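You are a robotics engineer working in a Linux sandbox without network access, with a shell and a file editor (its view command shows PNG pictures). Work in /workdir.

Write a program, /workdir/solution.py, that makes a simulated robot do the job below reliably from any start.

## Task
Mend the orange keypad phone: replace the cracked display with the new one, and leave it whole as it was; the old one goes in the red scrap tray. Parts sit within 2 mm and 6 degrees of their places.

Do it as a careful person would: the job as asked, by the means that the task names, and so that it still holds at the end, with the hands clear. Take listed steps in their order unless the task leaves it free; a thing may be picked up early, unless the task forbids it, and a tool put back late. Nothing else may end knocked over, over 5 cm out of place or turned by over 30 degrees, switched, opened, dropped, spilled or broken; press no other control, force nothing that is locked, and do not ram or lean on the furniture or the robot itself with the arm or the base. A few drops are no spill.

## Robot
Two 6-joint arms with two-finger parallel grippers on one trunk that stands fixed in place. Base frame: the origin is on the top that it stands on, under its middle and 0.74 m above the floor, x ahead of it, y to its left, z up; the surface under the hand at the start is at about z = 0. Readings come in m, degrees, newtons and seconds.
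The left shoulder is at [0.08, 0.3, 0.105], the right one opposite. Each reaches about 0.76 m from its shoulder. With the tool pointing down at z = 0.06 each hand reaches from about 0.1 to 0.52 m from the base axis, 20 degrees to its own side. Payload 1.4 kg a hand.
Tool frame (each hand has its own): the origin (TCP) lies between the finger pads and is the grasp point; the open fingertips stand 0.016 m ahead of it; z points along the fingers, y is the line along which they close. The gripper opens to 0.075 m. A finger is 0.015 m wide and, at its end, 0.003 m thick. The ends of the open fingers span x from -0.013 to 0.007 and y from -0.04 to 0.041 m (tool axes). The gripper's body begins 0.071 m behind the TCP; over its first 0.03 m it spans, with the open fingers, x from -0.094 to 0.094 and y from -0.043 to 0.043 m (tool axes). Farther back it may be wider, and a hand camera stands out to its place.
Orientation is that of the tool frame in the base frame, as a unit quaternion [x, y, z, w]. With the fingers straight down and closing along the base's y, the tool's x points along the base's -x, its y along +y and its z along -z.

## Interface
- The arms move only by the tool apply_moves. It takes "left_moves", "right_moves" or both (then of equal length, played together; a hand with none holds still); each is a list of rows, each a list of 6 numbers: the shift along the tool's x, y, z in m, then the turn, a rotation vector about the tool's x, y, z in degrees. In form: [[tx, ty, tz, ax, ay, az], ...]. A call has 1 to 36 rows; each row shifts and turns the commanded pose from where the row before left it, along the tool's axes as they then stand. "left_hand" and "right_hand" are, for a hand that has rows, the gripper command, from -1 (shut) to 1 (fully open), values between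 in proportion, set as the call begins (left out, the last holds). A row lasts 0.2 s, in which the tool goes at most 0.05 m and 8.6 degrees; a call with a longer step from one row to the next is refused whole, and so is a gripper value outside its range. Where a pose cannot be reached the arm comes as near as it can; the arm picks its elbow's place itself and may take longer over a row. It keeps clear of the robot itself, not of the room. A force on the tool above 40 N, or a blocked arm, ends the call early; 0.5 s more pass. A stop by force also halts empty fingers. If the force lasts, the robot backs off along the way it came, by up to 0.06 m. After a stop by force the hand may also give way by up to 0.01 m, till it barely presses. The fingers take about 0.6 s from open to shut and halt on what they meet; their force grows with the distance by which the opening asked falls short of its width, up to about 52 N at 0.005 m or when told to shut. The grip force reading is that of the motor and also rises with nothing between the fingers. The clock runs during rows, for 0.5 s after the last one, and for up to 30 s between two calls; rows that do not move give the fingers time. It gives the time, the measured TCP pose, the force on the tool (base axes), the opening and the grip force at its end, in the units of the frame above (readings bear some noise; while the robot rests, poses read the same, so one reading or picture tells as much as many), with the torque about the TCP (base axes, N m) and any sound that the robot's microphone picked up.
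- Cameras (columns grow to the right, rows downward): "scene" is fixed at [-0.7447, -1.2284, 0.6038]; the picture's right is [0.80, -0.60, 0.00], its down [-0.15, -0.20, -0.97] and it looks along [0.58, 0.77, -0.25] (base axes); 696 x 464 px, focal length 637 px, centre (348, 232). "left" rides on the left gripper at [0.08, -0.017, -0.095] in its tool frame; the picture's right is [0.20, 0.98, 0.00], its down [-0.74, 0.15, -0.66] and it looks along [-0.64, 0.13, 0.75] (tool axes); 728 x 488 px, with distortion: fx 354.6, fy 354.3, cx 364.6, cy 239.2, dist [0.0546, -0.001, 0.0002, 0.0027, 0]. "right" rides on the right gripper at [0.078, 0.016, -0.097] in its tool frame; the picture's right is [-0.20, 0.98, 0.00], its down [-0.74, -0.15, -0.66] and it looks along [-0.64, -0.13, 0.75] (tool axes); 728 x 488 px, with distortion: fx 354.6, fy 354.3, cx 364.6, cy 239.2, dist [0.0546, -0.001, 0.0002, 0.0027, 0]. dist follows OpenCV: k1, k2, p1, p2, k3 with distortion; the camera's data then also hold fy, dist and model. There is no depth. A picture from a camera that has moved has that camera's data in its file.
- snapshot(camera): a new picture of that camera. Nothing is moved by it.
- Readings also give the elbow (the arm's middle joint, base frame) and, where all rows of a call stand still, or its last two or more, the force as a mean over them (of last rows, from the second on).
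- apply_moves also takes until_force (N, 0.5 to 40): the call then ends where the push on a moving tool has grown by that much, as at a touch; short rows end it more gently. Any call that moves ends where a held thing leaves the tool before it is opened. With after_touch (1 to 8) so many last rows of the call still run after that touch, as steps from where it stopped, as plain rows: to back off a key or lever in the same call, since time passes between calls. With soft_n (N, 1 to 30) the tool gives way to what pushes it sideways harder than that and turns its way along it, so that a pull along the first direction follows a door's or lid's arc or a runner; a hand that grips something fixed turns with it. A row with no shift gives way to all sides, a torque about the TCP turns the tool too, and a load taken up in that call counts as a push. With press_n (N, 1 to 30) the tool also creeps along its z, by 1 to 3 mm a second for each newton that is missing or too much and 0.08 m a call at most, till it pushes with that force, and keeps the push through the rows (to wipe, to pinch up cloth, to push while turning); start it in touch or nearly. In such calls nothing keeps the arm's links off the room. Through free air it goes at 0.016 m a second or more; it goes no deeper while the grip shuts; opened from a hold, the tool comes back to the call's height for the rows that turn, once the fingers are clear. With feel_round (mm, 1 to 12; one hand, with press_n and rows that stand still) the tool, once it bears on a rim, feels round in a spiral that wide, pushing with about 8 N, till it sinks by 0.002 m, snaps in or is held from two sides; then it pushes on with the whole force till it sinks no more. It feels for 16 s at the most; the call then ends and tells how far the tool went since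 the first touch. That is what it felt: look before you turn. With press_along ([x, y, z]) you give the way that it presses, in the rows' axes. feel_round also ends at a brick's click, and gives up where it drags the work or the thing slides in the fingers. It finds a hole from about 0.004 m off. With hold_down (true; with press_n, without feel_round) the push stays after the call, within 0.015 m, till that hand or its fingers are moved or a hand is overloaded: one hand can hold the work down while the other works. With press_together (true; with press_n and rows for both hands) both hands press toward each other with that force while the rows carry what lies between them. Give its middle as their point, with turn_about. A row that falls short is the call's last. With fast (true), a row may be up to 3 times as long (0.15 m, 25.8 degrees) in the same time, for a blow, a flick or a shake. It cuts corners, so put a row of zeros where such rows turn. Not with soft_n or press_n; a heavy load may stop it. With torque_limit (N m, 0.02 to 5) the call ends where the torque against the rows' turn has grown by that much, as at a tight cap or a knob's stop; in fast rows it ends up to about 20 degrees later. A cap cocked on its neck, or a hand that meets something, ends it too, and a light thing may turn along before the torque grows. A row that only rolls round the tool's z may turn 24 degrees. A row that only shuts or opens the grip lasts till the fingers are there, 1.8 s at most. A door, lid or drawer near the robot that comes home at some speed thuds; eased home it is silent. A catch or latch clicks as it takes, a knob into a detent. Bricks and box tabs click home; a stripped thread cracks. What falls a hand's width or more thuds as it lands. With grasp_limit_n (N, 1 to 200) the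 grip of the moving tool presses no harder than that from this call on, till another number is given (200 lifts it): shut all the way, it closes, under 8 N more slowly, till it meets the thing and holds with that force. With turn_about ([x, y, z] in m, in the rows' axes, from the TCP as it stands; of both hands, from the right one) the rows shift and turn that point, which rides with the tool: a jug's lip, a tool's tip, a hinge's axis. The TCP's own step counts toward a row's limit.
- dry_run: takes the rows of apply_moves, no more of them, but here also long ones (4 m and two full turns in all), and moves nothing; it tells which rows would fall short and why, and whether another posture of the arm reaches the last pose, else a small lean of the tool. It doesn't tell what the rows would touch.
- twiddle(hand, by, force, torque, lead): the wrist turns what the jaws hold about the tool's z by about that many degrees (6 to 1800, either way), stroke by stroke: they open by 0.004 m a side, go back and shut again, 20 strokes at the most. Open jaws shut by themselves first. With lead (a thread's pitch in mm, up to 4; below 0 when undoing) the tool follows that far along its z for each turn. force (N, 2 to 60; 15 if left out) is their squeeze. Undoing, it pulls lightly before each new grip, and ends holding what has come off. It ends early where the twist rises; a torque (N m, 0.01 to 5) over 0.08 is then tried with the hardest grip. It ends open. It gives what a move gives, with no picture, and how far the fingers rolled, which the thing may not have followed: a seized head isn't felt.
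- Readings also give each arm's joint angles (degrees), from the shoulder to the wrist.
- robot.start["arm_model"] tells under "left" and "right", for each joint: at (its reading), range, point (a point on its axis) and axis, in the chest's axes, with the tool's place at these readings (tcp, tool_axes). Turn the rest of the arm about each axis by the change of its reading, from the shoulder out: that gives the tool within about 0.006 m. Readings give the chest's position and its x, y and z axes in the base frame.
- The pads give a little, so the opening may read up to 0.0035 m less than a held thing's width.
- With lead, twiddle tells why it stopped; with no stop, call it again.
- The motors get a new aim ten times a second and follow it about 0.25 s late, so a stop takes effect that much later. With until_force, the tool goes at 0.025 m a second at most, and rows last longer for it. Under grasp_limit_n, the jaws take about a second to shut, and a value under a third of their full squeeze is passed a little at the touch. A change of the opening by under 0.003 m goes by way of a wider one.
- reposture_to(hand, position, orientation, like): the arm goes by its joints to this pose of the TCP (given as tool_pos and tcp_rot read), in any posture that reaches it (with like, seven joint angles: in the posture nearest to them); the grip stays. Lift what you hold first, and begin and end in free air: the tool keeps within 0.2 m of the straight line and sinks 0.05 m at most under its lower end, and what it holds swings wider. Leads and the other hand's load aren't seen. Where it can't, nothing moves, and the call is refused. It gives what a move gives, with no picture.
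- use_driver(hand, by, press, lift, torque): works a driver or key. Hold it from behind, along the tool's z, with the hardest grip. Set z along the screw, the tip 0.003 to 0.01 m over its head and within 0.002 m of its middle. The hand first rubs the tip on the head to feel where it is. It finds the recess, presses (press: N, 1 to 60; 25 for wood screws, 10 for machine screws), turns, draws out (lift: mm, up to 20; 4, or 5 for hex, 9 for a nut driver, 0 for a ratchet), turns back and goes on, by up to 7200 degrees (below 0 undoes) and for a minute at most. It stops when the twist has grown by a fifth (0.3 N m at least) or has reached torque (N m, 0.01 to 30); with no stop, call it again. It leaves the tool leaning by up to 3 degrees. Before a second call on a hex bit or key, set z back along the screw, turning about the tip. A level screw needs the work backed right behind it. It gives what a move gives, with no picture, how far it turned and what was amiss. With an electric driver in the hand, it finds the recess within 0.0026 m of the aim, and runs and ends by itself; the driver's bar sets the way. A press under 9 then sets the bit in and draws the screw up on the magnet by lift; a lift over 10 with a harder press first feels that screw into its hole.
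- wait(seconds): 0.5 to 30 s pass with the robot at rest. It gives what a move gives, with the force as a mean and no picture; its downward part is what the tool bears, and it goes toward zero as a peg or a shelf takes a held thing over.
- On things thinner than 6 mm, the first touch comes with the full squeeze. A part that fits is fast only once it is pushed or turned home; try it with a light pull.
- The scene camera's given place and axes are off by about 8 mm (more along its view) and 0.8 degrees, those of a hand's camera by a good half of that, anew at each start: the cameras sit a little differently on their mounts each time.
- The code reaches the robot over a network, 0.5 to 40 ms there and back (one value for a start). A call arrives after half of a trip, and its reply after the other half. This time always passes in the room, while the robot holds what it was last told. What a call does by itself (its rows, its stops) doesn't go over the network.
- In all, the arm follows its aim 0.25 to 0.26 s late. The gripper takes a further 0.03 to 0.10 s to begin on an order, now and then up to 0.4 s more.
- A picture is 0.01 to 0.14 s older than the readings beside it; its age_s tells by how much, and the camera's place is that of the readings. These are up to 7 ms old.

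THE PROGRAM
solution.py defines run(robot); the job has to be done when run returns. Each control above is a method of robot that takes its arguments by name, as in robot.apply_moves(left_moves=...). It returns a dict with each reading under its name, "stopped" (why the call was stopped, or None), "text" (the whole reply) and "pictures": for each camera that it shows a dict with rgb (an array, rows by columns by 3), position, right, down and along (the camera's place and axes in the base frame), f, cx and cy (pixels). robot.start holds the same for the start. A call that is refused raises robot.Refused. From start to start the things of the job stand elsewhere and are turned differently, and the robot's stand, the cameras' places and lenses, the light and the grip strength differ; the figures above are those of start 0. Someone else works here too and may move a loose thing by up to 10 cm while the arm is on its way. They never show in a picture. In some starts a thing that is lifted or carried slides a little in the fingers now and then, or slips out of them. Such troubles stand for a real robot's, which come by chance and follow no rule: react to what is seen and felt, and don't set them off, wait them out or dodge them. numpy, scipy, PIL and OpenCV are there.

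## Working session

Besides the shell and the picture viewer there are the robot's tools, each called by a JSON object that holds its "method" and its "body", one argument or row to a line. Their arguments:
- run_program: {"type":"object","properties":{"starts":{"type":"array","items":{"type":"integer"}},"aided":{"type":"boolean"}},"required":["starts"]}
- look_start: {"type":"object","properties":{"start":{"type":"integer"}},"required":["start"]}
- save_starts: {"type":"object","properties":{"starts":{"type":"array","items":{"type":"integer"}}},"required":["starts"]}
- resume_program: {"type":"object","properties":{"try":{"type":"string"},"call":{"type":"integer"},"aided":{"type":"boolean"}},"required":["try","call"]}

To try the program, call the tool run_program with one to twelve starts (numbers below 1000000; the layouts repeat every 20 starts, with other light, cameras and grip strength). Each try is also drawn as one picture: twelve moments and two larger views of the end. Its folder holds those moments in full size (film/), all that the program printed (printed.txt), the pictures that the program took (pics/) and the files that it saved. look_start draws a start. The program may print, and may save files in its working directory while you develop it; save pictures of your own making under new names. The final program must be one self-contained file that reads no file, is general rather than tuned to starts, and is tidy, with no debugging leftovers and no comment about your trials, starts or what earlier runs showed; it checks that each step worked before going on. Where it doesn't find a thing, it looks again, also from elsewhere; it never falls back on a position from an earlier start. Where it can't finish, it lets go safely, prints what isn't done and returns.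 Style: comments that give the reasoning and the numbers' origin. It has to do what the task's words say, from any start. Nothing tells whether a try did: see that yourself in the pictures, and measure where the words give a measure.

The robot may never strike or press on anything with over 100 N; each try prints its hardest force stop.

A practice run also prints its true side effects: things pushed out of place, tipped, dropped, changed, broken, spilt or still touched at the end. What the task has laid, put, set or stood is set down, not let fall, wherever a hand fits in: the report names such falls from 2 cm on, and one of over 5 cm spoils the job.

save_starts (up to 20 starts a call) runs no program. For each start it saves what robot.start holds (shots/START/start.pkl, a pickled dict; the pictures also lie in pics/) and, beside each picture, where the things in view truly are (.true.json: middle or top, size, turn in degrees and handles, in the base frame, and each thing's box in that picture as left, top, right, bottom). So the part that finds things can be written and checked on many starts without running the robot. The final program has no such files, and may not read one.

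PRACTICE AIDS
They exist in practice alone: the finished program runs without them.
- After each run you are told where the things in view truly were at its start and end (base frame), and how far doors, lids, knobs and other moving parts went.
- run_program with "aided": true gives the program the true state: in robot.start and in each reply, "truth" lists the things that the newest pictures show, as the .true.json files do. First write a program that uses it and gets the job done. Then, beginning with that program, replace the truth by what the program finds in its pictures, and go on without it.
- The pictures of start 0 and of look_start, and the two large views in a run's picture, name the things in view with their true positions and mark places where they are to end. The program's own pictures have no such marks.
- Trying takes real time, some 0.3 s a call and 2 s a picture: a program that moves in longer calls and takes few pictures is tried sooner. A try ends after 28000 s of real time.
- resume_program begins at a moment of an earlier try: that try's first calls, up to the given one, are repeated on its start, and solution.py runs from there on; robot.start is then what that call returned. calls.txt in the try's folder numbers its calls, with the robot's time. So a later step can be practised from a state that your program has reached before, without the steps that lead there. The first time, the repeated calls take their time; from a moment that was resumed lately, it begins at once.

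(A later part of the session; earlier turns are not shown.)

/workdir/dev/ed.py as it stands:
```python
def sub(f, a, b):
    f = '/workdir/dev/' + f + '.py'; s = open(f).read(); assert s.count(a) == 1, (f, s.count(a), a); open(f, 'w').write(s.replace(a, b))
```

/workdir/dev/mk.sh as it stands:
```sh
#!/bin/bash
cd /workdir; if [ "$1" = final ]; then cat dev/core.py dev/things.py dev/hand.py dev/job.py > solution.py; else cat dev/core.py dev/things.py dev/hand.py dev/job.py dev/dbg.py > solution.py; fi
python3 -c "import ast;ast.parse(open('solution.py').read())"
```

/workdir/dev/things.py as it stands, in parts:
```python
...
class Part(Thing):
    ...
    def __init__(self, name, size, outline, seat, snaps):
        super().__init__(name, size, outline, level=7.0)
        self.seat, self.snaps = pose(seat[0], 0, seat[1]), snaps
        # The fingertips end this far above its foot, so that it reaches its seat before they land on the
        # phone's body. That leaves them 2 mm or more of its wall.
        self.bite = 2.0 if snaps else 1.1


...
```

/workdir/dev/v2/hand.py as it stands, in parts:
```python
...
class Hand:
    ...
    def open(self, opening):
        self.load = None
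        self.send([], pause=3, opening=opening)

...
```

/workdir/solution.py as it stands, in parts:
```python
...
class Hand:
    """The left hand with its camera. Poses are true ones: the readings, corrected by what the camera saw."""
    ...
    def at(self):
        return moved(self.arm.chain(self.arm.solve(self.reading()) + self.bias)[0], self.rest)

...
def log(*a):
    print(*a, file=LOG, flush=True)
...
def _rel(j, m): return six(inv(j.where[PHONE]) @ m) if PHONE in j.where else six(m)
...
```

```bash
cd /workdir; cat > dev/drop.py <<'E'

# ---- development only: lets the load fall once in mid-carry
_send = Hand.send; DROP = {}
def _dsend(self, commands, step=20.0, pause=1, opening=None):
    if not DROP:
        rng = np.random.default_rng(int(self.robot.start['pictures']['left']['rgb'].astype(np.int64).sum() % 100003))
        DROP.update(k=int(rng.integers(8)), f=rng.uniform(0.15, 0.95))
    if self.load and len(commands) > 5 and step == 25:
        DROP['k'] -= 1
        if DROP['k'] == -1:
            n = int(DROP['f'] * len(commands)); part = self.load
            _send(self, commands[:n + 1], step, 0); log('DROP', part.name, _rel(STATE['job'], self.at() @ self.held))
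            self.robot.apply_moves(left_moves=[[0] * 6] * 2, left_hand=float(2 * (part.width + 6) / 75 - 1))
            self.robot.apply_moves(left_moves=[[0] * 6] * 4, left_hand=-1)
            commands = commands[n + 1:]
    return _send(self, commands, step, pause, opening)
Hand.send = _dsend
E
dev/mk.sh; cat dev/drop.py >> solution.py
```

```text
(no output)
```

{"method": "run_program", "body": {
  "starts": [0,1,2,3,5,8,11,18]
}}

```text
start 0: the program ran to its end; ended at 302 s after 268 calls; force stops 0; side effects: none; picture: runs/029_start0/film.png
truly, at the start (base frame, m): new display middle [0.157, 0.071, 0.016], turned -86.0 degrees; white key mat middle [0.184, 0.188, 0.038], turned -90.0 degrees; green keypad phone body middle [0.208, 0.188, 0.031], turned -90.0 degrees; orange front cover middle [0.208, 0.188, 0.036], turned -90.0 degrees; scrap tray top [0.278, 0.038, 0.004], turned -90.0 degrees; silver shield cover middle [0.279, -0.221, 0.013], turned -90.0 degrees; stripped grey chassis middle [0.223, -0.352, 0.027], turned -90.0 degrees; phone rebuild leaflet middle [0.477, -0.352, 0.133], turned -90.0 degrees; white parts board middle [0.223, -0.187, 0.007], turned -90.0 degrees; keypad phone leaflet middle [0.511, 0.15, 0.133], turned -85.0 degrees; teal logic board middle [0.263, -0.141, 0.016], turned -90.0 degrees; beige parts board middle [0.208, 0.348, 0.007], turned -90.0 degrees; grey parts board middle [0.223, -0.517, 0.009], turned -90.0 degrees; slim black battery middle [0.147, -0.517, 0.017], turned 0.0 degrees; red scrap tray middle [0.278, 0.038, 0.01], turned -90.0 degrees; black spares board middle [0.157, 0.071, 0.007], turned -86.0 degrees
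truly, at the end (base frame, m): new display middle [0.232, 0.188, 0.036], turned -90.0 degrees; white key mat middle [0.184, 0.188, 0.038], turned -90.0 degrees; green keypad phone body middle [0.208, 0.188, 0.031], turned -90.0 degrees; steel display retainer middle [0.229, 0.188, 0.037], turned -90.0 degrees; orange front cover middle [0.208, 0.188, 0.036], turned -89.0 degrees; cracked display middle [0.278, 0.038, 0.006], turned -90.0 degrees; scrap tray top [0.278, 0.038, 0.004], turned -90.0 degrees; silver shield cover middle [0.279, -0.221, 0.013], turned -90.0 degrees; stripped grey chassis middle [0.223, -0.352, 0.027], turned -90.0 degrees; black spares board middle [0.157, 0.071, 0.007], turned -86.0 degrees; phone rebuild leaflet middle [0.477, -0.352, 0.133], turned -90.0 degrees; white parts board middle [0.223, -0.187, 0.007], turned -90.0 degrees; teal logic board middle [0.263, -0.141, 0.016], turned -90.0 degrees; beige parts board middle [0.208, 0.348, 0.007], turned -90.0 degrees; red scrap tray middle [0.278, 0.038, 0.01], turned -90.0 degrees; grey parts board middle [0.223, -0.517, 0.009], turned -90.0 degrees
the front cover slipped out of the fingers; trying again
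Done: the phone has its new display, and the cracked one lies in the scrap tray.

start 1: the program ran to its end; ended at 336 s after 272 calls; force stops 0; side effects: none; picture: runs/029_start1/film.png
truly, at the start (base frame, m): new display middle [0.199, 0.208, 0.016], turned -104.0 degrees; white key mat middle [0.284, 0.338, 0.038], turned -90.0 degrees; green keypad phone body middle [0.308, 0.338, 0.031], turned -90.0 degrees; steel display retainer middle [0.329, 0.338, 0.037], turned -90.0 degrees; orange front cover middle [0.308, 0.338, 0.036], turned -90.0 degrees; cracked display middle [0.332, 0.338, 0.036], turned -90.0 degrees; scrap tray top [0.361, 0.193, 0.004], turned 78.0 degrees; stripped grey chassis middle [0.323, -0.202, 0.027], turned -90.0 degrees; red scrap tray middle [0.361, 0.193, 0.01], turned 78.0 degrees; grey parts board middle [0.323, -0.367, 0.009], turned -90.0 degrees; keypad phone leaflet middle [0.576, 0.354, 0.133], turned -96.0 degrees; phone rebuild leaflet middle [0.577, -0.202, 0.133], turned -90.0 degrees; black spares board middle [0.199, 0.208, 0.007], turned -104.0 degrees; beige parts board middle [0.308, 0.498, 0.007], turned -90.0 degrees; silver shield cover middle [0.379, -0.071, 0.013], turned -90.0 degrees; round gold buzzer motor middle [0.309, -0.077, 0.016], turned -90.0 degrees
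truly, at the end (base frame, m): new display middle [0.332, 0.338, 0.036], turned -90.0 degrees; white key mat middle [0.284, 0.338, 0.038], turned -90.0 degrees; green keypad phone body middle [0.308, 0.338, 0.031], turned -90.0 degrees; steel display retainer middle [0.329, 0.338, 0.037], turned -90.0 degrees; orange front cover middle [0.308, 0.338, 0.036], turned -90.0 degrees; cracked display middle [0.361, 0.192, 0.006], turned -90.0 degrees; scrap tray top [0.361, 0.193, 0.004], turned 78.0 degrees; stripped grey chassis middle [0.323, -0.202, 0.027], turned -90.0 degrees; grey parts board middle [0.323, -0.367, 0.009], turned -90.0 degrees; red scrap tray middle [0.361, 0.193, 0.01], turned 78.0 degrees; beige parts board middle [0.308, 0.498, 0.007], turned -90.0 degrees; phone rebuild leaflet middle [0.577, -0.202, 0.133], turned -90.0 degrees; black spares board middle [0.199, 0.208, 0.007], turned -104.0 degrees; silver shield cover middle [0.379, -0.071, 0.013], turned -90.0 degrees; round gold buzzer motor middle [0.309, -0.077, 0.016], turned -90.0 degrees; keypad phone leaflet middle [0.576, 0.354, 0.133], turned -96.0 degrees
the front cover slipped out of the fingers; trying again
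Done: the phone has its new display, and the cracked one lies in the scrap tray.

start 2: the program ran to its end; ended at 756 s after 511 calls; force stops 0; side effects: none; picture: runs/029_start2/film.png
truly, at the start (base frame, m): new display middle [0.165, 0.096, 0.016], turned -107.0 degrees; white key mat middle [0.234, 0.188, 0.038], turned -90.0 degrees; green keypad phone body middle [0.258, 0.188, 0.031], turned -90.0 degrees; orange front cover middle [0.258, 0.188, 0.036], turned -90.0 degrees; cracked display middle [0.282, 0.188, 0.036], turned -90.0 degrees; scrap tray top [0.328, 0.038, 0.004], turned -90.0 degrees; phone rebuild leaflet middle [0.527, -0.352, 0.133], turned -90.0 degrees; keypad phone leaflet middle [0.538, 0.23, 0.133], turned -90.0 degrees; stripped grey chassis middle [0.273, -0.352, 0.027], turned -90.0 degrees; beige parts board middle [0.258, 0.348, 0.007], turned -90.0 degrees; teal logic board middle [0.313, -0.141, 0.016], turned -90.0 degrees; white parts board middle [0.273, -0.187, 0.007], turned -90.0 degrees; square camera module middle [0.259, -0.179, 0.018], turned -90.0 degrees; blue earphone socket middle [0.259, -0.131, 0.017], turned -90.0 degrees; green port board middle [0.213, -0.145, 0.016], turned -90.0 degrees; grey parts board middle [0.273, -0.517, 0.009], turned -90.0 degrees
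truly, at the end (base frame, m): new display middle [0.282, 0.188, 0.036], turned -90.0 degrees; white key mat middle [0.234, 0.188, 0.038], turned -90.0 degrees; green keypad phone body middle [0.258, 0.188, 0.031], turned -90.0 degrees; steel display retainer middle [0.279, 0.188, 0.037], turned -90.0 degrees; orange front cover middle [0.261, 0.225, 0.023], turned -89.0 degrees; cracked display middle [0.328, 0.038, 0.006], turned -90.0 degrees; scrap tray top [0.328, 0.038, 0.004], turned -90.0 degrees; phone rebuild leaflet middle [0.527, -0.352, 0.133], turned -90.0 degrees; silver shield cover middle [0.329, -0.221, 0.013], turned -90.0 degrees; stripped grey chassis middle [0.273, -0.352, 0.027], turned -90.0 degrees; green port board middle [0.213, -0.145, 0.016], turned -90.0 degrees; round gold buzzer motor middle [0.259, -0.227, 0.016], turned -90.0 degrees; black spares board middle [0.165, 0.096, 0.007], turned -107.0 degrees; blue earphone socket middle [0.259, -0.131, 0.017], turned -90.0 degrees; teal logic board middle [0.313, -0.141, 0.016], turned -90.0 degrees; white parts board middle [0.273, -0.187, 0.007], turned -90.0 degrees
the front cover slipped out of the fingers; trying again
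cannot find the front cover; trying again
cannot find the front cover; trying again
cannot find the front cover; trying again
cannot find the front cover; trying again
cannot find the front cover; trying again
cannot find the front cover; trying again
cannot find the front cover; trying again
Not done: front cover to the parts board, key mat to the orange phone, front cover to the orange phone

start 3: the program ran to its end; ended at 651 s after 459 calls; force stops 0; side effects: none; picture: runs/029_start3/film.png
truly, at the start (base frame, m): new display middle [0.149, 0.2, 0.016], turned -99.0 degrees; white key mat middle [0.234, 0.288, 0.038], turned -90.0 degrees; green keypad phone body middle [0.258, 0.288, 0.031], turned -90.0 degrees; orange front cover middle [0.258, 0.288, 0.036], turned -90.0 degrees; cracked display middle [0.282, 0.288, 0.036], turned -90.0 degrees; scrap tray top [0.328, 0.138, 0.004], turned -90.0 degrees; keypad phone leaflet middle [0.529, 0.296, 0.133], turned -83.0 degrees; phone rebuild leaflet middle [0.527, -0.252, 0.133], turned -90.0 degrees; stripped grey chassis middle [0.273, -0.252, 0.027], turned -90.0 degrees; red scrap tray middle [0.328, 0.138, 0.01], turned -90.0 degrees; grey parts board middle [0.273, -0.417, 0.009], turned -90.0 degrees; beige parts board middle [0.258, 0.448, 0.007], turned -90.0 degrees; slim black battery middle [0.197, -0.417, 0.017], turned 0.0 degrees; white parts board middle [0.273, -0.087, 0.007], turned -90.0 degrees; square camera module middle [0.259, -0.079, 0.018], turned -90.0 degrees; teal logic board middle [0.313, -0.041, 0.016], turned -90.0 degrees
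truly, at the end (base frame, m): new display middle [0.282, 0.288, 0.036], turned -90.0 degrees; white key mat middle [0.293, 0.403, 0.018], turned -90.0 degrees; green keypad phone body middle [0.258, 0.288, 0.031], turned -90.0 degrees; steel display retainer middle [0.286, 0.323, 0.028], turned 88.0 degrees; orange front cover middle [0.24, 0.504, 0.011], turned -90.0 degrees; cracked display middle [0.328, 0.137, 0.006], turned -90.0 degrees; scrap tray top [0.328, 0.138, 0.004], turned -90.0 degrees; phone rebuild leaflet middle [0.527, -0.252, 0.133], turned -90.0 degrees; stripped grey chassis middle [0.273, -0.252, 0.027], turned -90.0 degrees; beige parts board middle [0.258, 0.448, 0.007], turned -90.0 degrees; red scrap tray middle [0.328, 0.138, 0.01], turned -90.0 degrees; black spares board middle [0.149, 0.2, 0.007], turned -99.0 degrees; grey parts board middle [0.273, -0.417, 0.009], turned -90.0 degrees; slim black battery middle [0.197, -0.417, 0.017], turned 0.0 degrees; white parts board middle [0.273, -0.087, 0.007], turned -90.0 degrees; square camera module middle [0.259, -0.079, 0.018], turned -90.0 degrees
the fingers shut to 30 mm, not on the key mat; trying again
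the retainer slipped out of the fingers; trying again
cannot find the retainer; trying again
the retainer is no longer between the fingers; trying again
the fingers shut to 0 mm, not on the retainer; trying again
the retainer is no longer between the fingers; trying again
cannot find the retainer; trying again
the fingers shut to 41 mm, not on the retainer; trying again
Not done: retainer to the parts board, new display to the orange phone, retainer to the orange phone, key mat to the orange phone, front cover to the orange phone

start 5: the program ran to its end; ended at 322 s after 316 calls; force stops 0; side effects: none; picture: runs/029_start5/film.png
truly, at the start (base frame, m): new display middle [0.128, 0.148, 0.016], turned -103.0 degrees; white key mat middle [0.184, 0.238, 0.038], turned -90.0 degrees; orange front cover middle [0.208, 0.238, 0.036], turned -90.0 degrees; cracked display middle [0.232, 0.238, 0.036], turned -90.0 degrees; scrap tray top [0.278, 0.088, 0.004], turned -90.0 degrees; stripped grey chassis middle [0.223, -0.302, 0.027], turned -90.0 degrees; keypad phone leaflet middle [0.451, 0.35, 0.133], turned -89.0 degrees; phone rebuild leaflet middle [0.477, -0.302, 0.133], turned -90.0 degrees; silver shield cover middle [0.279, -0.171, 0.013], turned -90.0 degrees; round gold buzzer motor middle [0.209, -0.177, 0.016], turned -90.0 degrees; beige parts board middle [0.208, 0.398, 0.007], turned -90.0 degrees; white parts board middle [0.223, -0.137, 0.007], turned -90.0 degrees; square camera module middle [0.209, -0.129, 0.018], turned -90.0 degrees; black ringer speaker middle [0.163, -0.159, 0.016], turned -90.0 degrees; grey parts board middle [0.223, -0.467, 0.009], turned -90.0 degrees; teal logic board middle [0.263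, -0.091, 0.016], turned -90.0 degrees
truly, at the end (base frame, m): new display middle [0.232, 0.238, 0.036], turned -90.0 degrees; white key mat middle [0.244, 0.354, 0.018], turned -90.0 degrees; green keypad phone body middle [0.208, 0.238, 0.031], turned -90.0 degrees; steel display retainer middle [0.233, 0.352, 0.019], turned -87.0 degrees; orange front cover middle [0.189, 0.454, 0.011], turned -90.0 degrees; cracked display middle [0.279, 0.088, 0.006], turned -90.0 degrees; scrap tray top [0.278, 0.088, 0.004], turned -90.0 degrees; beige parts board middle [0.208, 0.398, 0.007], turned -90.0 degrees; stripped grey chassis middle [0.223, -0.302, 0.027], turned -90.0 degrees; phone rebuild leaflet middle [0.477, -0.302, 0.133], turned -90.0 degrees; silver shield cover middle [0.279, -0.171, 0.013], turned -90.0 degrees; round gold buzzer motor middle [0.209, -0.177, 0.016], turned -90.0 degrees; keypad phone leaflet middle [0.451, 0.35, 0.133], turned -89.0 degrees; white parts board middle [0.223, -0.137, 0.007], turned -90.0 degrees; square camera module middle [0.209, -0.129, 0.018], turned -90.0 degrees; black ringer speaker middle [0.163, -0.159, 0.016], turned -90.0 degrees
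the retainer slipped out of the fingers; trying again
the retainer is no longer between the fingers; trying again
the retainer is no longer between the fingers; trying again
the retainer is no longer between the fingers; trying again
the retainer is no longer between the fingers; trying again
the retainer is no longer between the fingers; trying again
the retainer is no longer between the fingers; trying again
the retainer is no longer between the fingers; trying again
Not done: retainer to the parts board, new display to the orange phone, retainer to the orange phone, key mat to the orange phone, front cover to the orange phone

start 8: the program ran to its end; ended at 322 s after 267 calls; force stops 0; side effects: none; picture: runs/029_start8/film.png
truly, at the start (base frame, m): new display middle [0.146, 0.183, 0.016], turned -115.0 degrees; white key mat middle [0.234, 0.288, 0.038], turned -90.0 degrees; orange front cover middle [0.258, 0.288, 0.036], turned -90.0 degrees; cracked display middle [0.282, 0.288, 0.036], turned -90.0 degrees; scrap tray top [0.322, 0.167, 0.004], turned 161.0 degrees; phone rebuild leaflet middle [0.527, -0.252, 0.133], turned -90.0 degrees; stripped grey chassis middle [0.273, -0.252, 0.027], turned -90.0 degrees; keypad phone leaflet middle [0.549, 0.193, 0.133], turned -86.0 degrees; red scrap tray middle [0.322, 0.167, 0.01], turned 161.0 degrees; grey parts board middle [0.273, -0.417, 0.009], turned -90.0 degrees; silver shield cover middle [0.329, -0.121, 0.013], turned -90.0 degrees; beige parts board middle [0.258, 0.448, 0.007], turned -90.0 degrees; round gold buzzer motor middle [0.259, -0.127, 0.016], turned -90.0 degrees; slim black battery middle [0.197, -0.417, 0.017], turned 0.0 degrees; white parts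 board middle [0.273, -0.087, 0.007], turned -90.0 degrees; square camera module middle [0.259, -0.079, 0.018], turned -90.0 degrees
truly, at the end (base frame, m): new display middle [0.282, 0.288, 0.036], turned -90.0 degrees; white key mat middle [0.234, 0.288, 0.038], turned -90.0 degrees; steel display retainer middle [0.279, 0.288, 0.037], turned -90.0 degrees; orange front cover middle [0.258, 0.288, 0.036], turned -90.0 degrees; cracked display middle [0.322, 0.167, 0.006], turned -90.0 degrees; scrap tray top [0.322, 0.167, 0.004], turned 161.0 degrees; phone rebuild leaflet middle [0.527, -0.252, 0.133], turned -90.0 degrees; stripped grey chassis middle [0.273, -0.252, 0.027], turned -90.0 degrees; red scrap tray middle [0.322, 0.167, 0.01], turned 161.0 degrees; black spares board middle [0.146, 0.183, 0.007], turned -115.0 degrees; beige parts board middle [0.258, 0.448, 0.007], turned -90.0 degrees; grey parts board middle [0.273, -0.417, 0.009], turned -90.0 degrees; silver shield cover middle [0.329, -0.121, 0.013], turned -90.0 degrees; round gold buzzer motor middle [0.259, -0.127, 0.016], turned -90.0 degrees; slim black battery middle [0.197, -0.417, 0.017], turned 0.0 degrees; white parts board middle [0.273, -0.087, 0.007], turned -90.0 degrees
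the key mat slipped out of the fingers; trying again
Done: the phone has its new display, and the cracked one lies in the scrap tray.

start 11: the program ran to its end; ended at 299 s after 265 calls; force stops 0; side effects: none; picture: runs/029_start11/film.png
truly, at the start (base frame, m): new display middle [0.207, -0.012, 0.016], turned -80.0 degrees; white key mat middle [0.234, 0.188, 0.038], turned -90.0 degrees; green keypad phone body middle [0.258, 0.188, 0.031], turned -90.0 degrees; orange front cover middle [0.258, 0.188, 0.036], turned -90.0 degrees; cracked display middle [0.282, 0.188, 0.036], turned -90.0 degrees; scrap tray top [0.328, 0.038, 0.004], turned -90.0 degrees; phone rebuild leaflet middle [0.527, -0.352, 0.133], turned -90.0 degrees; stripped grey chassis middle [0.273, -0.352, 0.027], turned -90.0 degrees; beige parts board middle [0.258, 0.348, 0.007], turned -90.0 degrees; teal logic board middle [0.313, -0.141, 0.016], turned -90.0 degrees; white parts board middle [0.273, -0.187, 0.007], turned -90.0 degrees; keypad phone leaflet middle [0.521, 0.091, 0.133], turned -94.0 degrees; blue earphone socket middle [0.259, -0.131, 0.017], turned -90.0 degrees; green port board middle [0.213, -0.145, 0.016], turned -90.0 degrees; grey parts board middle [0.273, -0.517, 0.009], turned -90.0 degrees; red scrap tray middle [0.328, 0.038, 0.01], turned -90.0 degrees
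truly, at the end (base frame, m): new display middle [0.282, 0.188, 0.036], turned -90.0 degrees; white key mat middle [0.234, 0.188, 0.038], turned -90.0 degrees; green keypad phone body middle [0.258, 0.188, 0.031], turned -90.0 degrees; steel display retainer middle [0.279, 0.188, 0.037], turned -90.0 degrees; orange front cover middle [0.258, 0.188, 0.036], turned -90.0 degrees; cracked display middle [0.327, 0.038, 0.006], turned -90.0 degrees; scrap tray top [0.328, 0.038, 0.004], turned -90.0 degrees; phone rebuild leaflet middle [0.527, -0.352, 0.133], turned -90.0 degrees; stripped grey chassis middle [0.273, -0.352, 0.027], turned -90.0 degrees; beige parts board middle [0.258, 0.348, 0.007], turned -90.0 degrees; teal logic board middle [0.313, -0.141, 0.016], turned -90.0 degrees; red scrap tray middle [0.328, 0.038, 0.01], turned -90.0 degrees; white parts board middle [0.273, -0.187, 0.007], turned -90.0 degrees; black spares board middle [0.207, -0.012, 0.007], turned -80.0 degrees; blue earphone socket middle [0.259, -0.131, 0.017], turned -90.0 degrees; green port board middle [0.213, -0.145, 0.016], turned -90.0 degrees
the key mat slipped out of the fingers; trying again
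Done: the phone has its new display, and the cracked one lies in the scrap tray.

start 18: the program ran to its end; ended at 322 s after 277 calls; force stops 0; side effects: none; picture: runs/029_start18/film.png
truly, at the start (base frame, m): new display middle [0.188, 0.247, 0.016], turned -98.0 degrees; white key mat middle [0.284, 0.338, 0.038], turned -90.0 degrees; green keypad phone body middle [0.308, 0.338, 0.031], turned -90.0 degrees; steel display retainer middle [0.329, 0.338, 0.037], turned -90.0 degrees; orange front cover middle [0.308, 0.338, 0.036], turned -90.0 degrees; cracked display middle [0.332, 0.338, 0.036], turned -90.0 degrees; scrap tray top [0.363, 0.241, 0.004], turned -179.0 degrees; red scrap tray middle [0.363, 0.241, 0.01], turned -179.0 degrees; keypad phone leaflet middle [0.552, 0.306, 0.133], turned -94.0 degrees; stripped grey chassis middle [0.323, -0.202, 0.027], turned -90.0 degrees; grey parts board middle [0.323, -0.367, 0.009], turned -90.0 degrees; slim black battery middle [0.247, -0.367, 0.017], turned 0.0 degrees; phone rebuild leaflet middle [0.577, -0.202, 0.133], turned -90.0 degrees; black spares board middle [0.188, 0.247, 0.007], turned -98.0 degrees; beige parts board middle [0.308, 0.498, 0.007], turned -90.0 degrees; silver shield cover middle [0.379, -0.071, 0.013], turned -90.0 degrees
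truly, at the end (base frame, m): new display middle [0.332, 0.338, 0.036], turned -90.0 degrees; white key mat middle [0.284, 0.338, 0.038], turned -90.0 degrees; green keypad phone body middle [0.308, 0.338, 0.031], turned -90.0 degrees; steel display retainer middle [0.329, 0.338, 0.037], turned -90.0 degrees; orange front cover middle [0.308, 0.338, 0.036], turned -90.0 degrees; cracked display middle [0.363, 0.241, 0.006], turned -90.0 degrees; scrap tray top [0.363, 0.241, 0.004], turned -179.0 degrees; stripped grey chassis middle [0.323, -0.202, 0.027], turned -90.0 degrees; red scrap tray middle [0.363, 0.241, 0.01], turned -179.0 degrees; grey parts board middle [0.323, -0.367, 0.009], turned -90.0 degrees; black spares board middle [0.188, 0.247, 0.007], turned -98.0 degrees; beige parts board middle [0.308, 0.498, 0.007], turned -90.0 degrees; slim black battery middle [0.247, -0.367, 0.017], turned 0.0 degrees; phone rebuild leaflet middle [0.577, -0.202, 0.133], turned -90.0 degrees; keypad phone leaflet middle [0.552, 0.306, 0.133], turned -94.0 degrees; silver shield cover middle [0.379, -0.071, 0.013], turned -90.0 degrees
the front cover slipped out of the fingers; trying again
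Done: the phone has its new display, and the cracked one lies in the scrap tray.
```

```bash
cd /workdir; grep -h DROP runs/029_*/log.txt; grep -B8 -A14 "TROUBLE the fingers shut to 30" runs/029_start3/log.txt | cut -c1-190; grep -A6 "TROUBLE the retainer slipped" runs/029_start3/log.txt runs/029_start5/log.txt -h | cut -c1-170;  grep -A3 "TROUBLE the front cover slipped" runs/029_start2/log.txt -h | cut -c1-170
```

```text
DROP front cover [ -4.9 182.   47.4   0.2  -0.1  -0.3]
DROP front cover [ -6.7 108.9  47.9  -0.    0.    0. ]
DROP key mat [11.6 68.8 50.4  1.1 -0.3 -1. ]
DROP front cover [ -4.3 107.6  47.1   0.4  -0.2   0.9]
DROP front cover [-6.  38.8 49.3  0.4  0.3 -0.2]
DROP retainer [25.7 17.9 47.7 -0.   0.1 -0.1]
DROP retainer [ 20.6 126.   47.6   0.1   0.5   1. ]
DROP key mat [-20.2  16.2  48.3   0.   -0.3   0.1]
  p13 measure parts board 0.99/0.63 guess [  3.7 161.4  -0.5  -0.3] [ -3.9 161.9   2.2   1.2  -0.   -0.2] hand [-1.4 22.7 47.2 -0.9  0.2  0.1]
let_go t=70 real=142 c48
  p14 measure front cover 0.93/0.93 guess [-21.9 217.7   9.   -0. ] [-21.5 217.6   8.3   1.    0.5  -0.5] hand [-0.4  0.1 41.6 -1.1 -0.1  0.2]
bring t=76 real=152 c55 key mat parts board
  p15 measure key mat 0.98/0.67 guess [-21.    1.5  34.   -0.6] [-24.5  -0.9  35.8   0.3   0.2  -0.2] hand [ 3.9  3.4 14.9 -0.3 -0.3 -0.4]
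  p15 phone 0.85/0.55 rest [ 0.3  0.2 -0.2 -0.   0.2  0. ]
pick t=80 real=157 c58 key mat
  p16 measure key mat 0.98/0.62 guess [-24.2  -0.2  35.5  -0. ] [-23.9  -0.1  35.    0.1  -0.   -0.1] hand [-0.3 -0.1  1.8 -0.1  0.4 -0.1]
TROUBLE the fingers shut to 30 mm, not on the key mat | t 89.0 stopped None heard None hand [-23.4  -0.3  39.3   0.1  -0.   -0.2]
free_hand t=89 real=168 c66
bring t=91 real=170 c68 key mat parts board
  p17 measure key mat 0.99/0.63 guess [-23.9  -0.1  35.   -0.1] [-24.4   0.6  35.6   0.1   0.3   0.1] hand [-0.1 -0.5 14.9  0.1 -0.2 -0.3]
  p17 phone 0.83/0.58 rest [ 0.3 -0.3  0.1 -0.   0.1 -0.1]
pick t=94 real=175 c72 key mat
  p18 measure key mat 0.97/0.62 guess [-24.4  -0.2  35.9  -0. ] [-23.7  -0.2  35.3   0.1  -0.3  -0.2] hand [-0.3  0.7  1.9  0.1  0.1  0.1]
  p19 measure key mat 0.98/0.62 guess [-23.7  -0.2  35.3  -0.2] [-23.6  -0.6  35.2   0.1  -0.2  -0.2] hand [0.5 0.6 1.1 0.1 0.1 0.2]
  shut 34.7
  p20 held 0.97/0.48 [-0.4 -0.  -1.2 -0.3 -1.  -0.1]
set_down t=104 real=192 c83 parts board
  p21 held 0.92/0.46 [ 0.  -0.  -1.4 -0.3 -2.5 -0.3]
  p21 measure parts board 1.00/0.41 guess [ -2.5 161.7   1.6  -0.3] [ -3.1 162.1   3.3   0.7   0.6  -0.1] hand [ 14.8 -19.8  46.4  -0.4   0.2   0.2]
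let_go t=111 real=203 c88
  p22 measure key mat 0.97/0.66 guess [ 34.1 116.3  16.4  -0.1] [ 33.4 116.3  15.9   0.8   0.1   0.2] hand [ 1.9  1.6 35.1 -0.8  0.1 -0.4]
TROUBLE the retainer slipped out of the fingers | t 222.1 stopped None heard None hand [22.9 -0.3 47.8 -0.9 -0.4 -0.3]
free_hand t=222 real=370 c187
bring t=224 real=372 c189 retainer parts board
  p42 measure retainer 0.27/0.24 guess [ 46.1 168.8  19.6   0. ] None hand None
  p43 measure retainer 0.78/0.59 guess [   9.6  222.2    4.2 -179.8] None hand None
  p43 measure retainer 0.92/0.59 guess [  5.9 223.4   4.2   4.2] None hand None
  p43 measure retainer 0.69/0.52 guess [  6.9 221.6   4.2 -91.8] None hand None
--
TROUBLE the retainer slipped out of the fingers | t 118.2 stopped None heard None hand [ 20.  161.7  49.7   0.1   0.1   0.9]
free_hand t=118 real=213 c100
bring t=120 real=216 c102 retainer parts board
  p22 measure retainer 0.85/0.76 guess [23.7  0.7 46.7  0.3] None hand None
  p23 measure retainer 0.54/0.40 guess [ 41.5 120.8   4.  -85.9] None hand None
  p23 measure retainer 0.66/0.50 guess [ 39.  128.1   4.   10.1] [ 29.7 117.8  13.8   1.3  -0.8   8.1] hand [ -22.4 -112.5  100.4   -1.5    1.    -9.8]
  p23 measure retainer 0.51/0.38 guess [ 52.9 216.1   4.  -85.9] None hand None
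TROUBLE the front cover slipped out of the fingers | t 261.0 stopped None heard None hand [-1.3  0.1 50.2 -0.2 -0.1 -0.7]
free_hand t=261 real=420 c227
bring t=263 real=422 c229 front cover parts board
  p48 measure front cover 0.21/0.21 guess [-20.2 218.9  19.7   0.5] None hand None
```

```bash
cd /workdir; cat > /tmp/a.py <<'E'
import re,glob,numpy as np
np.set_printoptions(precision=1,suppress=True,linewidth=200)
for f in sorted(glob.glob('/workdir/runs/028_*/moves.txt'))+['/workdir/runs/029_start3/moves.txt']:
    L=[l for l in open(f)]; P=[1000*np.array(eval(re.findall(r'\[.*?\]',l)[0])) for l in L]; out=[]
    for i,l in enumerate(L):
        if l.split()[3]=='-1.0': out.append('%4.1f|%4.1f'%((P[i-1]-P[i-2])[2],(P[i]-P[i-1])[2]))
    print(f.split('/')[3][9:].rjust(2),'  '.join(out[:9]))
E
python3 /tmp/a.py; grep -n "" runs/029_start3/moves.txt | sed -n '/^[0-9]*:5[89] /,/^[0-9]*:68 /p' | cut -c1-120
```

```text
26  0.5| 0.0  -0.6|-0.3  -1.4|-0.2  -2.0|-0.4  -2.8|-0.3  -1.3|-0.2  -2.6| 0.4  -1.1|-0.4
32 -2.2|-0.3  -2.0|-0.2  -1.2| 0.0  -1.0|-0.4  -0.3|-0.9  -2.6|-0.5   0.0| 0.1   0.1| 0.1
33 -1.1|-0.2  -1.1|-0.4   0.9| 0.0  -2.1|-0.5  -0.4|-1.0   1.1| 0.5   0.1| 0.3  -0.4| 0.0
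34 -0.6| 0.0  -0.5|-0.6  -2.2|-0.1  -1.1|-0.5  -0.9|-0.8   0.8| 0.4  -0.1|-0.8  -1.3|-0.4
35  0.4| 0.0   1.7|-0.2  -1.9|-0.2  -0.9|-0.4   1.4| 0.1   1.1| 0.0   0.1|-0.5  -1.2|-1.2
36 -17.8|-0.1  -0.6|-0.8   0.6| 0.0  -1.7|-0.1  -0.6|-0.2  -0.3|-0.5   1.0| 0.0   0.6| 0.0
37 -0.2|-0.2  -1.7|-0.6  -0.8|-0.2  -0.9|-0.2  -1.6| 0.0  -1.3|-1.7  -1.1|-0.3   0.7|-0.4
39 -0.1| 0.0  -1.0| 0.0  -9.9|-0.5   0.6| 0.5  -0.5|-0.1   0.2| 0.1   0.9| 0.0  -0.3|-0.3
40 -0.8|-1.2   0.4| 0.6  -0.5|-0.3  -0.9|-0.5  -0.8|-0.3   0.4| 0.4  -0.6|-0.7   0.8|-0.2
42 -0.7|-0.7  -2.2|-0.3  -0.8|-0.1   0.6| 0.5  -1.6| 0.0  -0.7|-1.4  -1.3|-0.4  -1.1| 0.1
43 -16.5|-0.4   0.4| 0.0   0.4|-0.2  -0.3| 0.0  -11.9| 0.1  -1.4|-0.4  -1.2|-0.9  -19.2| 0.3
45 -17.7|-0.4  -0.6|-0.3  -1.5|-0.4   0.2| 0.1  -0.5| 0.1   0.5| 1.0  -0.8|-0.8   0.6| 0.8
 3 -1.5|-0.1  -0.7| 2.5  -0.6|-0.2  -1.5|-0.5  -0.8|-0.2  -1.4|-0.5  -0.6|-1.0  -0.8|-0.3  -0.8|-0.5
30:59 82.2 3 0.2533333333333334 [0.2367, 0.2903, 0.0677] [1.2, 0.3, 0.0] 0.047 0.2 
31:61 83.6 4 None [0.2353, 0.2874, 0.0677] [0.8, 0.2, -0.2] 0.047 0.1 
32:62 84.8 3 None [0.2327, 0.2882, 0.0552] [1.1, -0.9, -1.4] 0.047 0.1 
33:63 85.7 2 None [0.2317, 0.2876, 0.0548] [-0.8, -0.1, -0.5] 0.047 0.0 
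34:64 86.7 2 None [0.233, 0.2869, 0.0541] [-0.8, 0.2, 0.2] 0.047 0.0 
35:66 89.0 6 -1.0 [0.2338, 0.2868, 0.0566] [-0.1, 0.6, 1.1] 0.0305 59.6 
36:67 90.3 3 0.05333333333333323 [0.2333, 0.2864, 0.0561] [-1.1, -0.7, 1.9] 0.0395 0.1 
37:68 91.3 2 None [0.2324, 0.2859, 0.0631] [-0.2, 0.7, -1.2] 0.0395 0.0 
```

```bash
cd /workdir; cat > /tmp/a.py <<'E'
import re,glob,sys,numpy as np
np.set_printoptions(precision=1,suppress=True,linewidth=200)
def arr(s): return np.array(s.split(),float)
for f in sorted(glob.glob('/workdir/runs/02[6789]_*/log.txt')):
    H=None; D=[]
    for l in open(f):
        if l.startswith('  shut'): H=[]
        if ' held ' in l and H is not None:
            H.append(arr(re.findall(r'\[(.*?)\]',l)[-1]))
            if len(H)==2: D.append(H[1]-H[0]); H=None
    D=np.array(D)
    if len(D): print(f.split('/')[3].ljust(12),np.abs(D).max(0),end='   ' if hash(f)%1 else '\n')
E
python3 /tmp/a.py | paste - - | column -t -s$'\t'
```

```text
bash: column: command not found
```

```bash
cd /workdir; python3 /tmp/a.py | paste - -; grep -h "heard" runs/0{26,27,28}_*/moves.txt | grep -o "'heard': '[^']*'" | sort | uniq -c; grep -h "heard" runs/029_*/moves.txt | grep -o "'heard': '[^']*'" | sort | uniq -c
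```

```text
026_start0   [0.3 0.1 0.6 0.4 0.4 0.2]	026_start18  [0.5 0.2 0.6 0.2 1.  0.5]
026_start3   [0.2 0.  0.5 0.3 1.8 0.4]	026_start5   [0.3 0.1 0.5 0.2 0.4 0.2]
027_start21  [0.3 0.1 0.4 0.2 2.2 0.2]	027_start24  [0.4 0.1 0.6 1.2 1.4 0.2]
027_start26  [1.3 0.3 1.3 0.2 5.6 0.8]	027_start27  [0.3 0.1 0.4 0.7 0.4 0.1]
027_start28  [0.3 0.1 0.3 0.4 0.9 0.2]	027_start29  [0.6 0.2 0.8 1.  0.8 0.2]
027_start30  [0.5 0.1 0.6 0.4 0.6 0.3]	027_start31  [0.3 0.1 0.4 0.6 0.4 0.2]
028_start26  [0.6 0.1 0.7 0.3 1.5 0.3]	028_start32  [0.3 0.1 0.4 1.1 0.6 0.3]
028_start33  [0.6 0.1 0.8 0.2 2.4 0.2]	028_start34  [0.2 0.  0.4 0.3 0.3 0.2]
028_start35  [0.3 0.1 0.5 0.9 1.1 0.2]	028_start36  [0.3 0.1 0.5 1.1 0.4 0.3]
028_start37  [0.6 0.1 0.9 0.3 0.9 0.2]	028_start39  [0.4 0.2 0.8 0.4 2.1 0.2]
028_start40  [0.3 0.1 0.5 0.3 1.  0.2]	028_start42  [0.3 0.1 0.5 0.6 0.4 0.2]
028_start43  [0.2 0.1 0.4 0.4 0.3 0.2]	028_start45  [0.2 0.1 0.3 0.8 0.4 0.2]
029_start0   [0.1 0.1 0.2 0.5 0.2 0.3]	029_start1   [0.2 0.  0.3 0.4 0.2 0.1]
029_start11  [0.3 0.1 0.5 0.2 0.9 0.3]	029_start18  [0.2 0.1 0.4 0.2 0.3 0.2]
029_start2   [0.3 0.1 0.4 0.7 0.4 0.2]	029_start3   [0.4 0.  0.3 0.5 1.5 0.2]
029_start5   [0.2 0.  0.3 0.2 0.2 0.1]	029_start8   [0.5 0.1 0.5 1.4 0.7 0.1]
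     51 'heard': 'pop'
     43 'heard': 'snap'
      3 'heard': 'snap, snap'
     17 'heard': 'pop'
     12 'heard': 'snap'
```

```bash
cd /workdir; python3 - <<'E'
exec(open('/workdir/dev/ed.py').read())
sub('things',"self.bite = 2.0 if snaps else 1.1","self.bite = 2.0 if snaps else 0.9")
E
dev/mk.sh; df -h /workdir | tail -1; du -sh runs
```

```text
/dev/vda        252G  4.1G   78G   5% /
2.7G	runs
```

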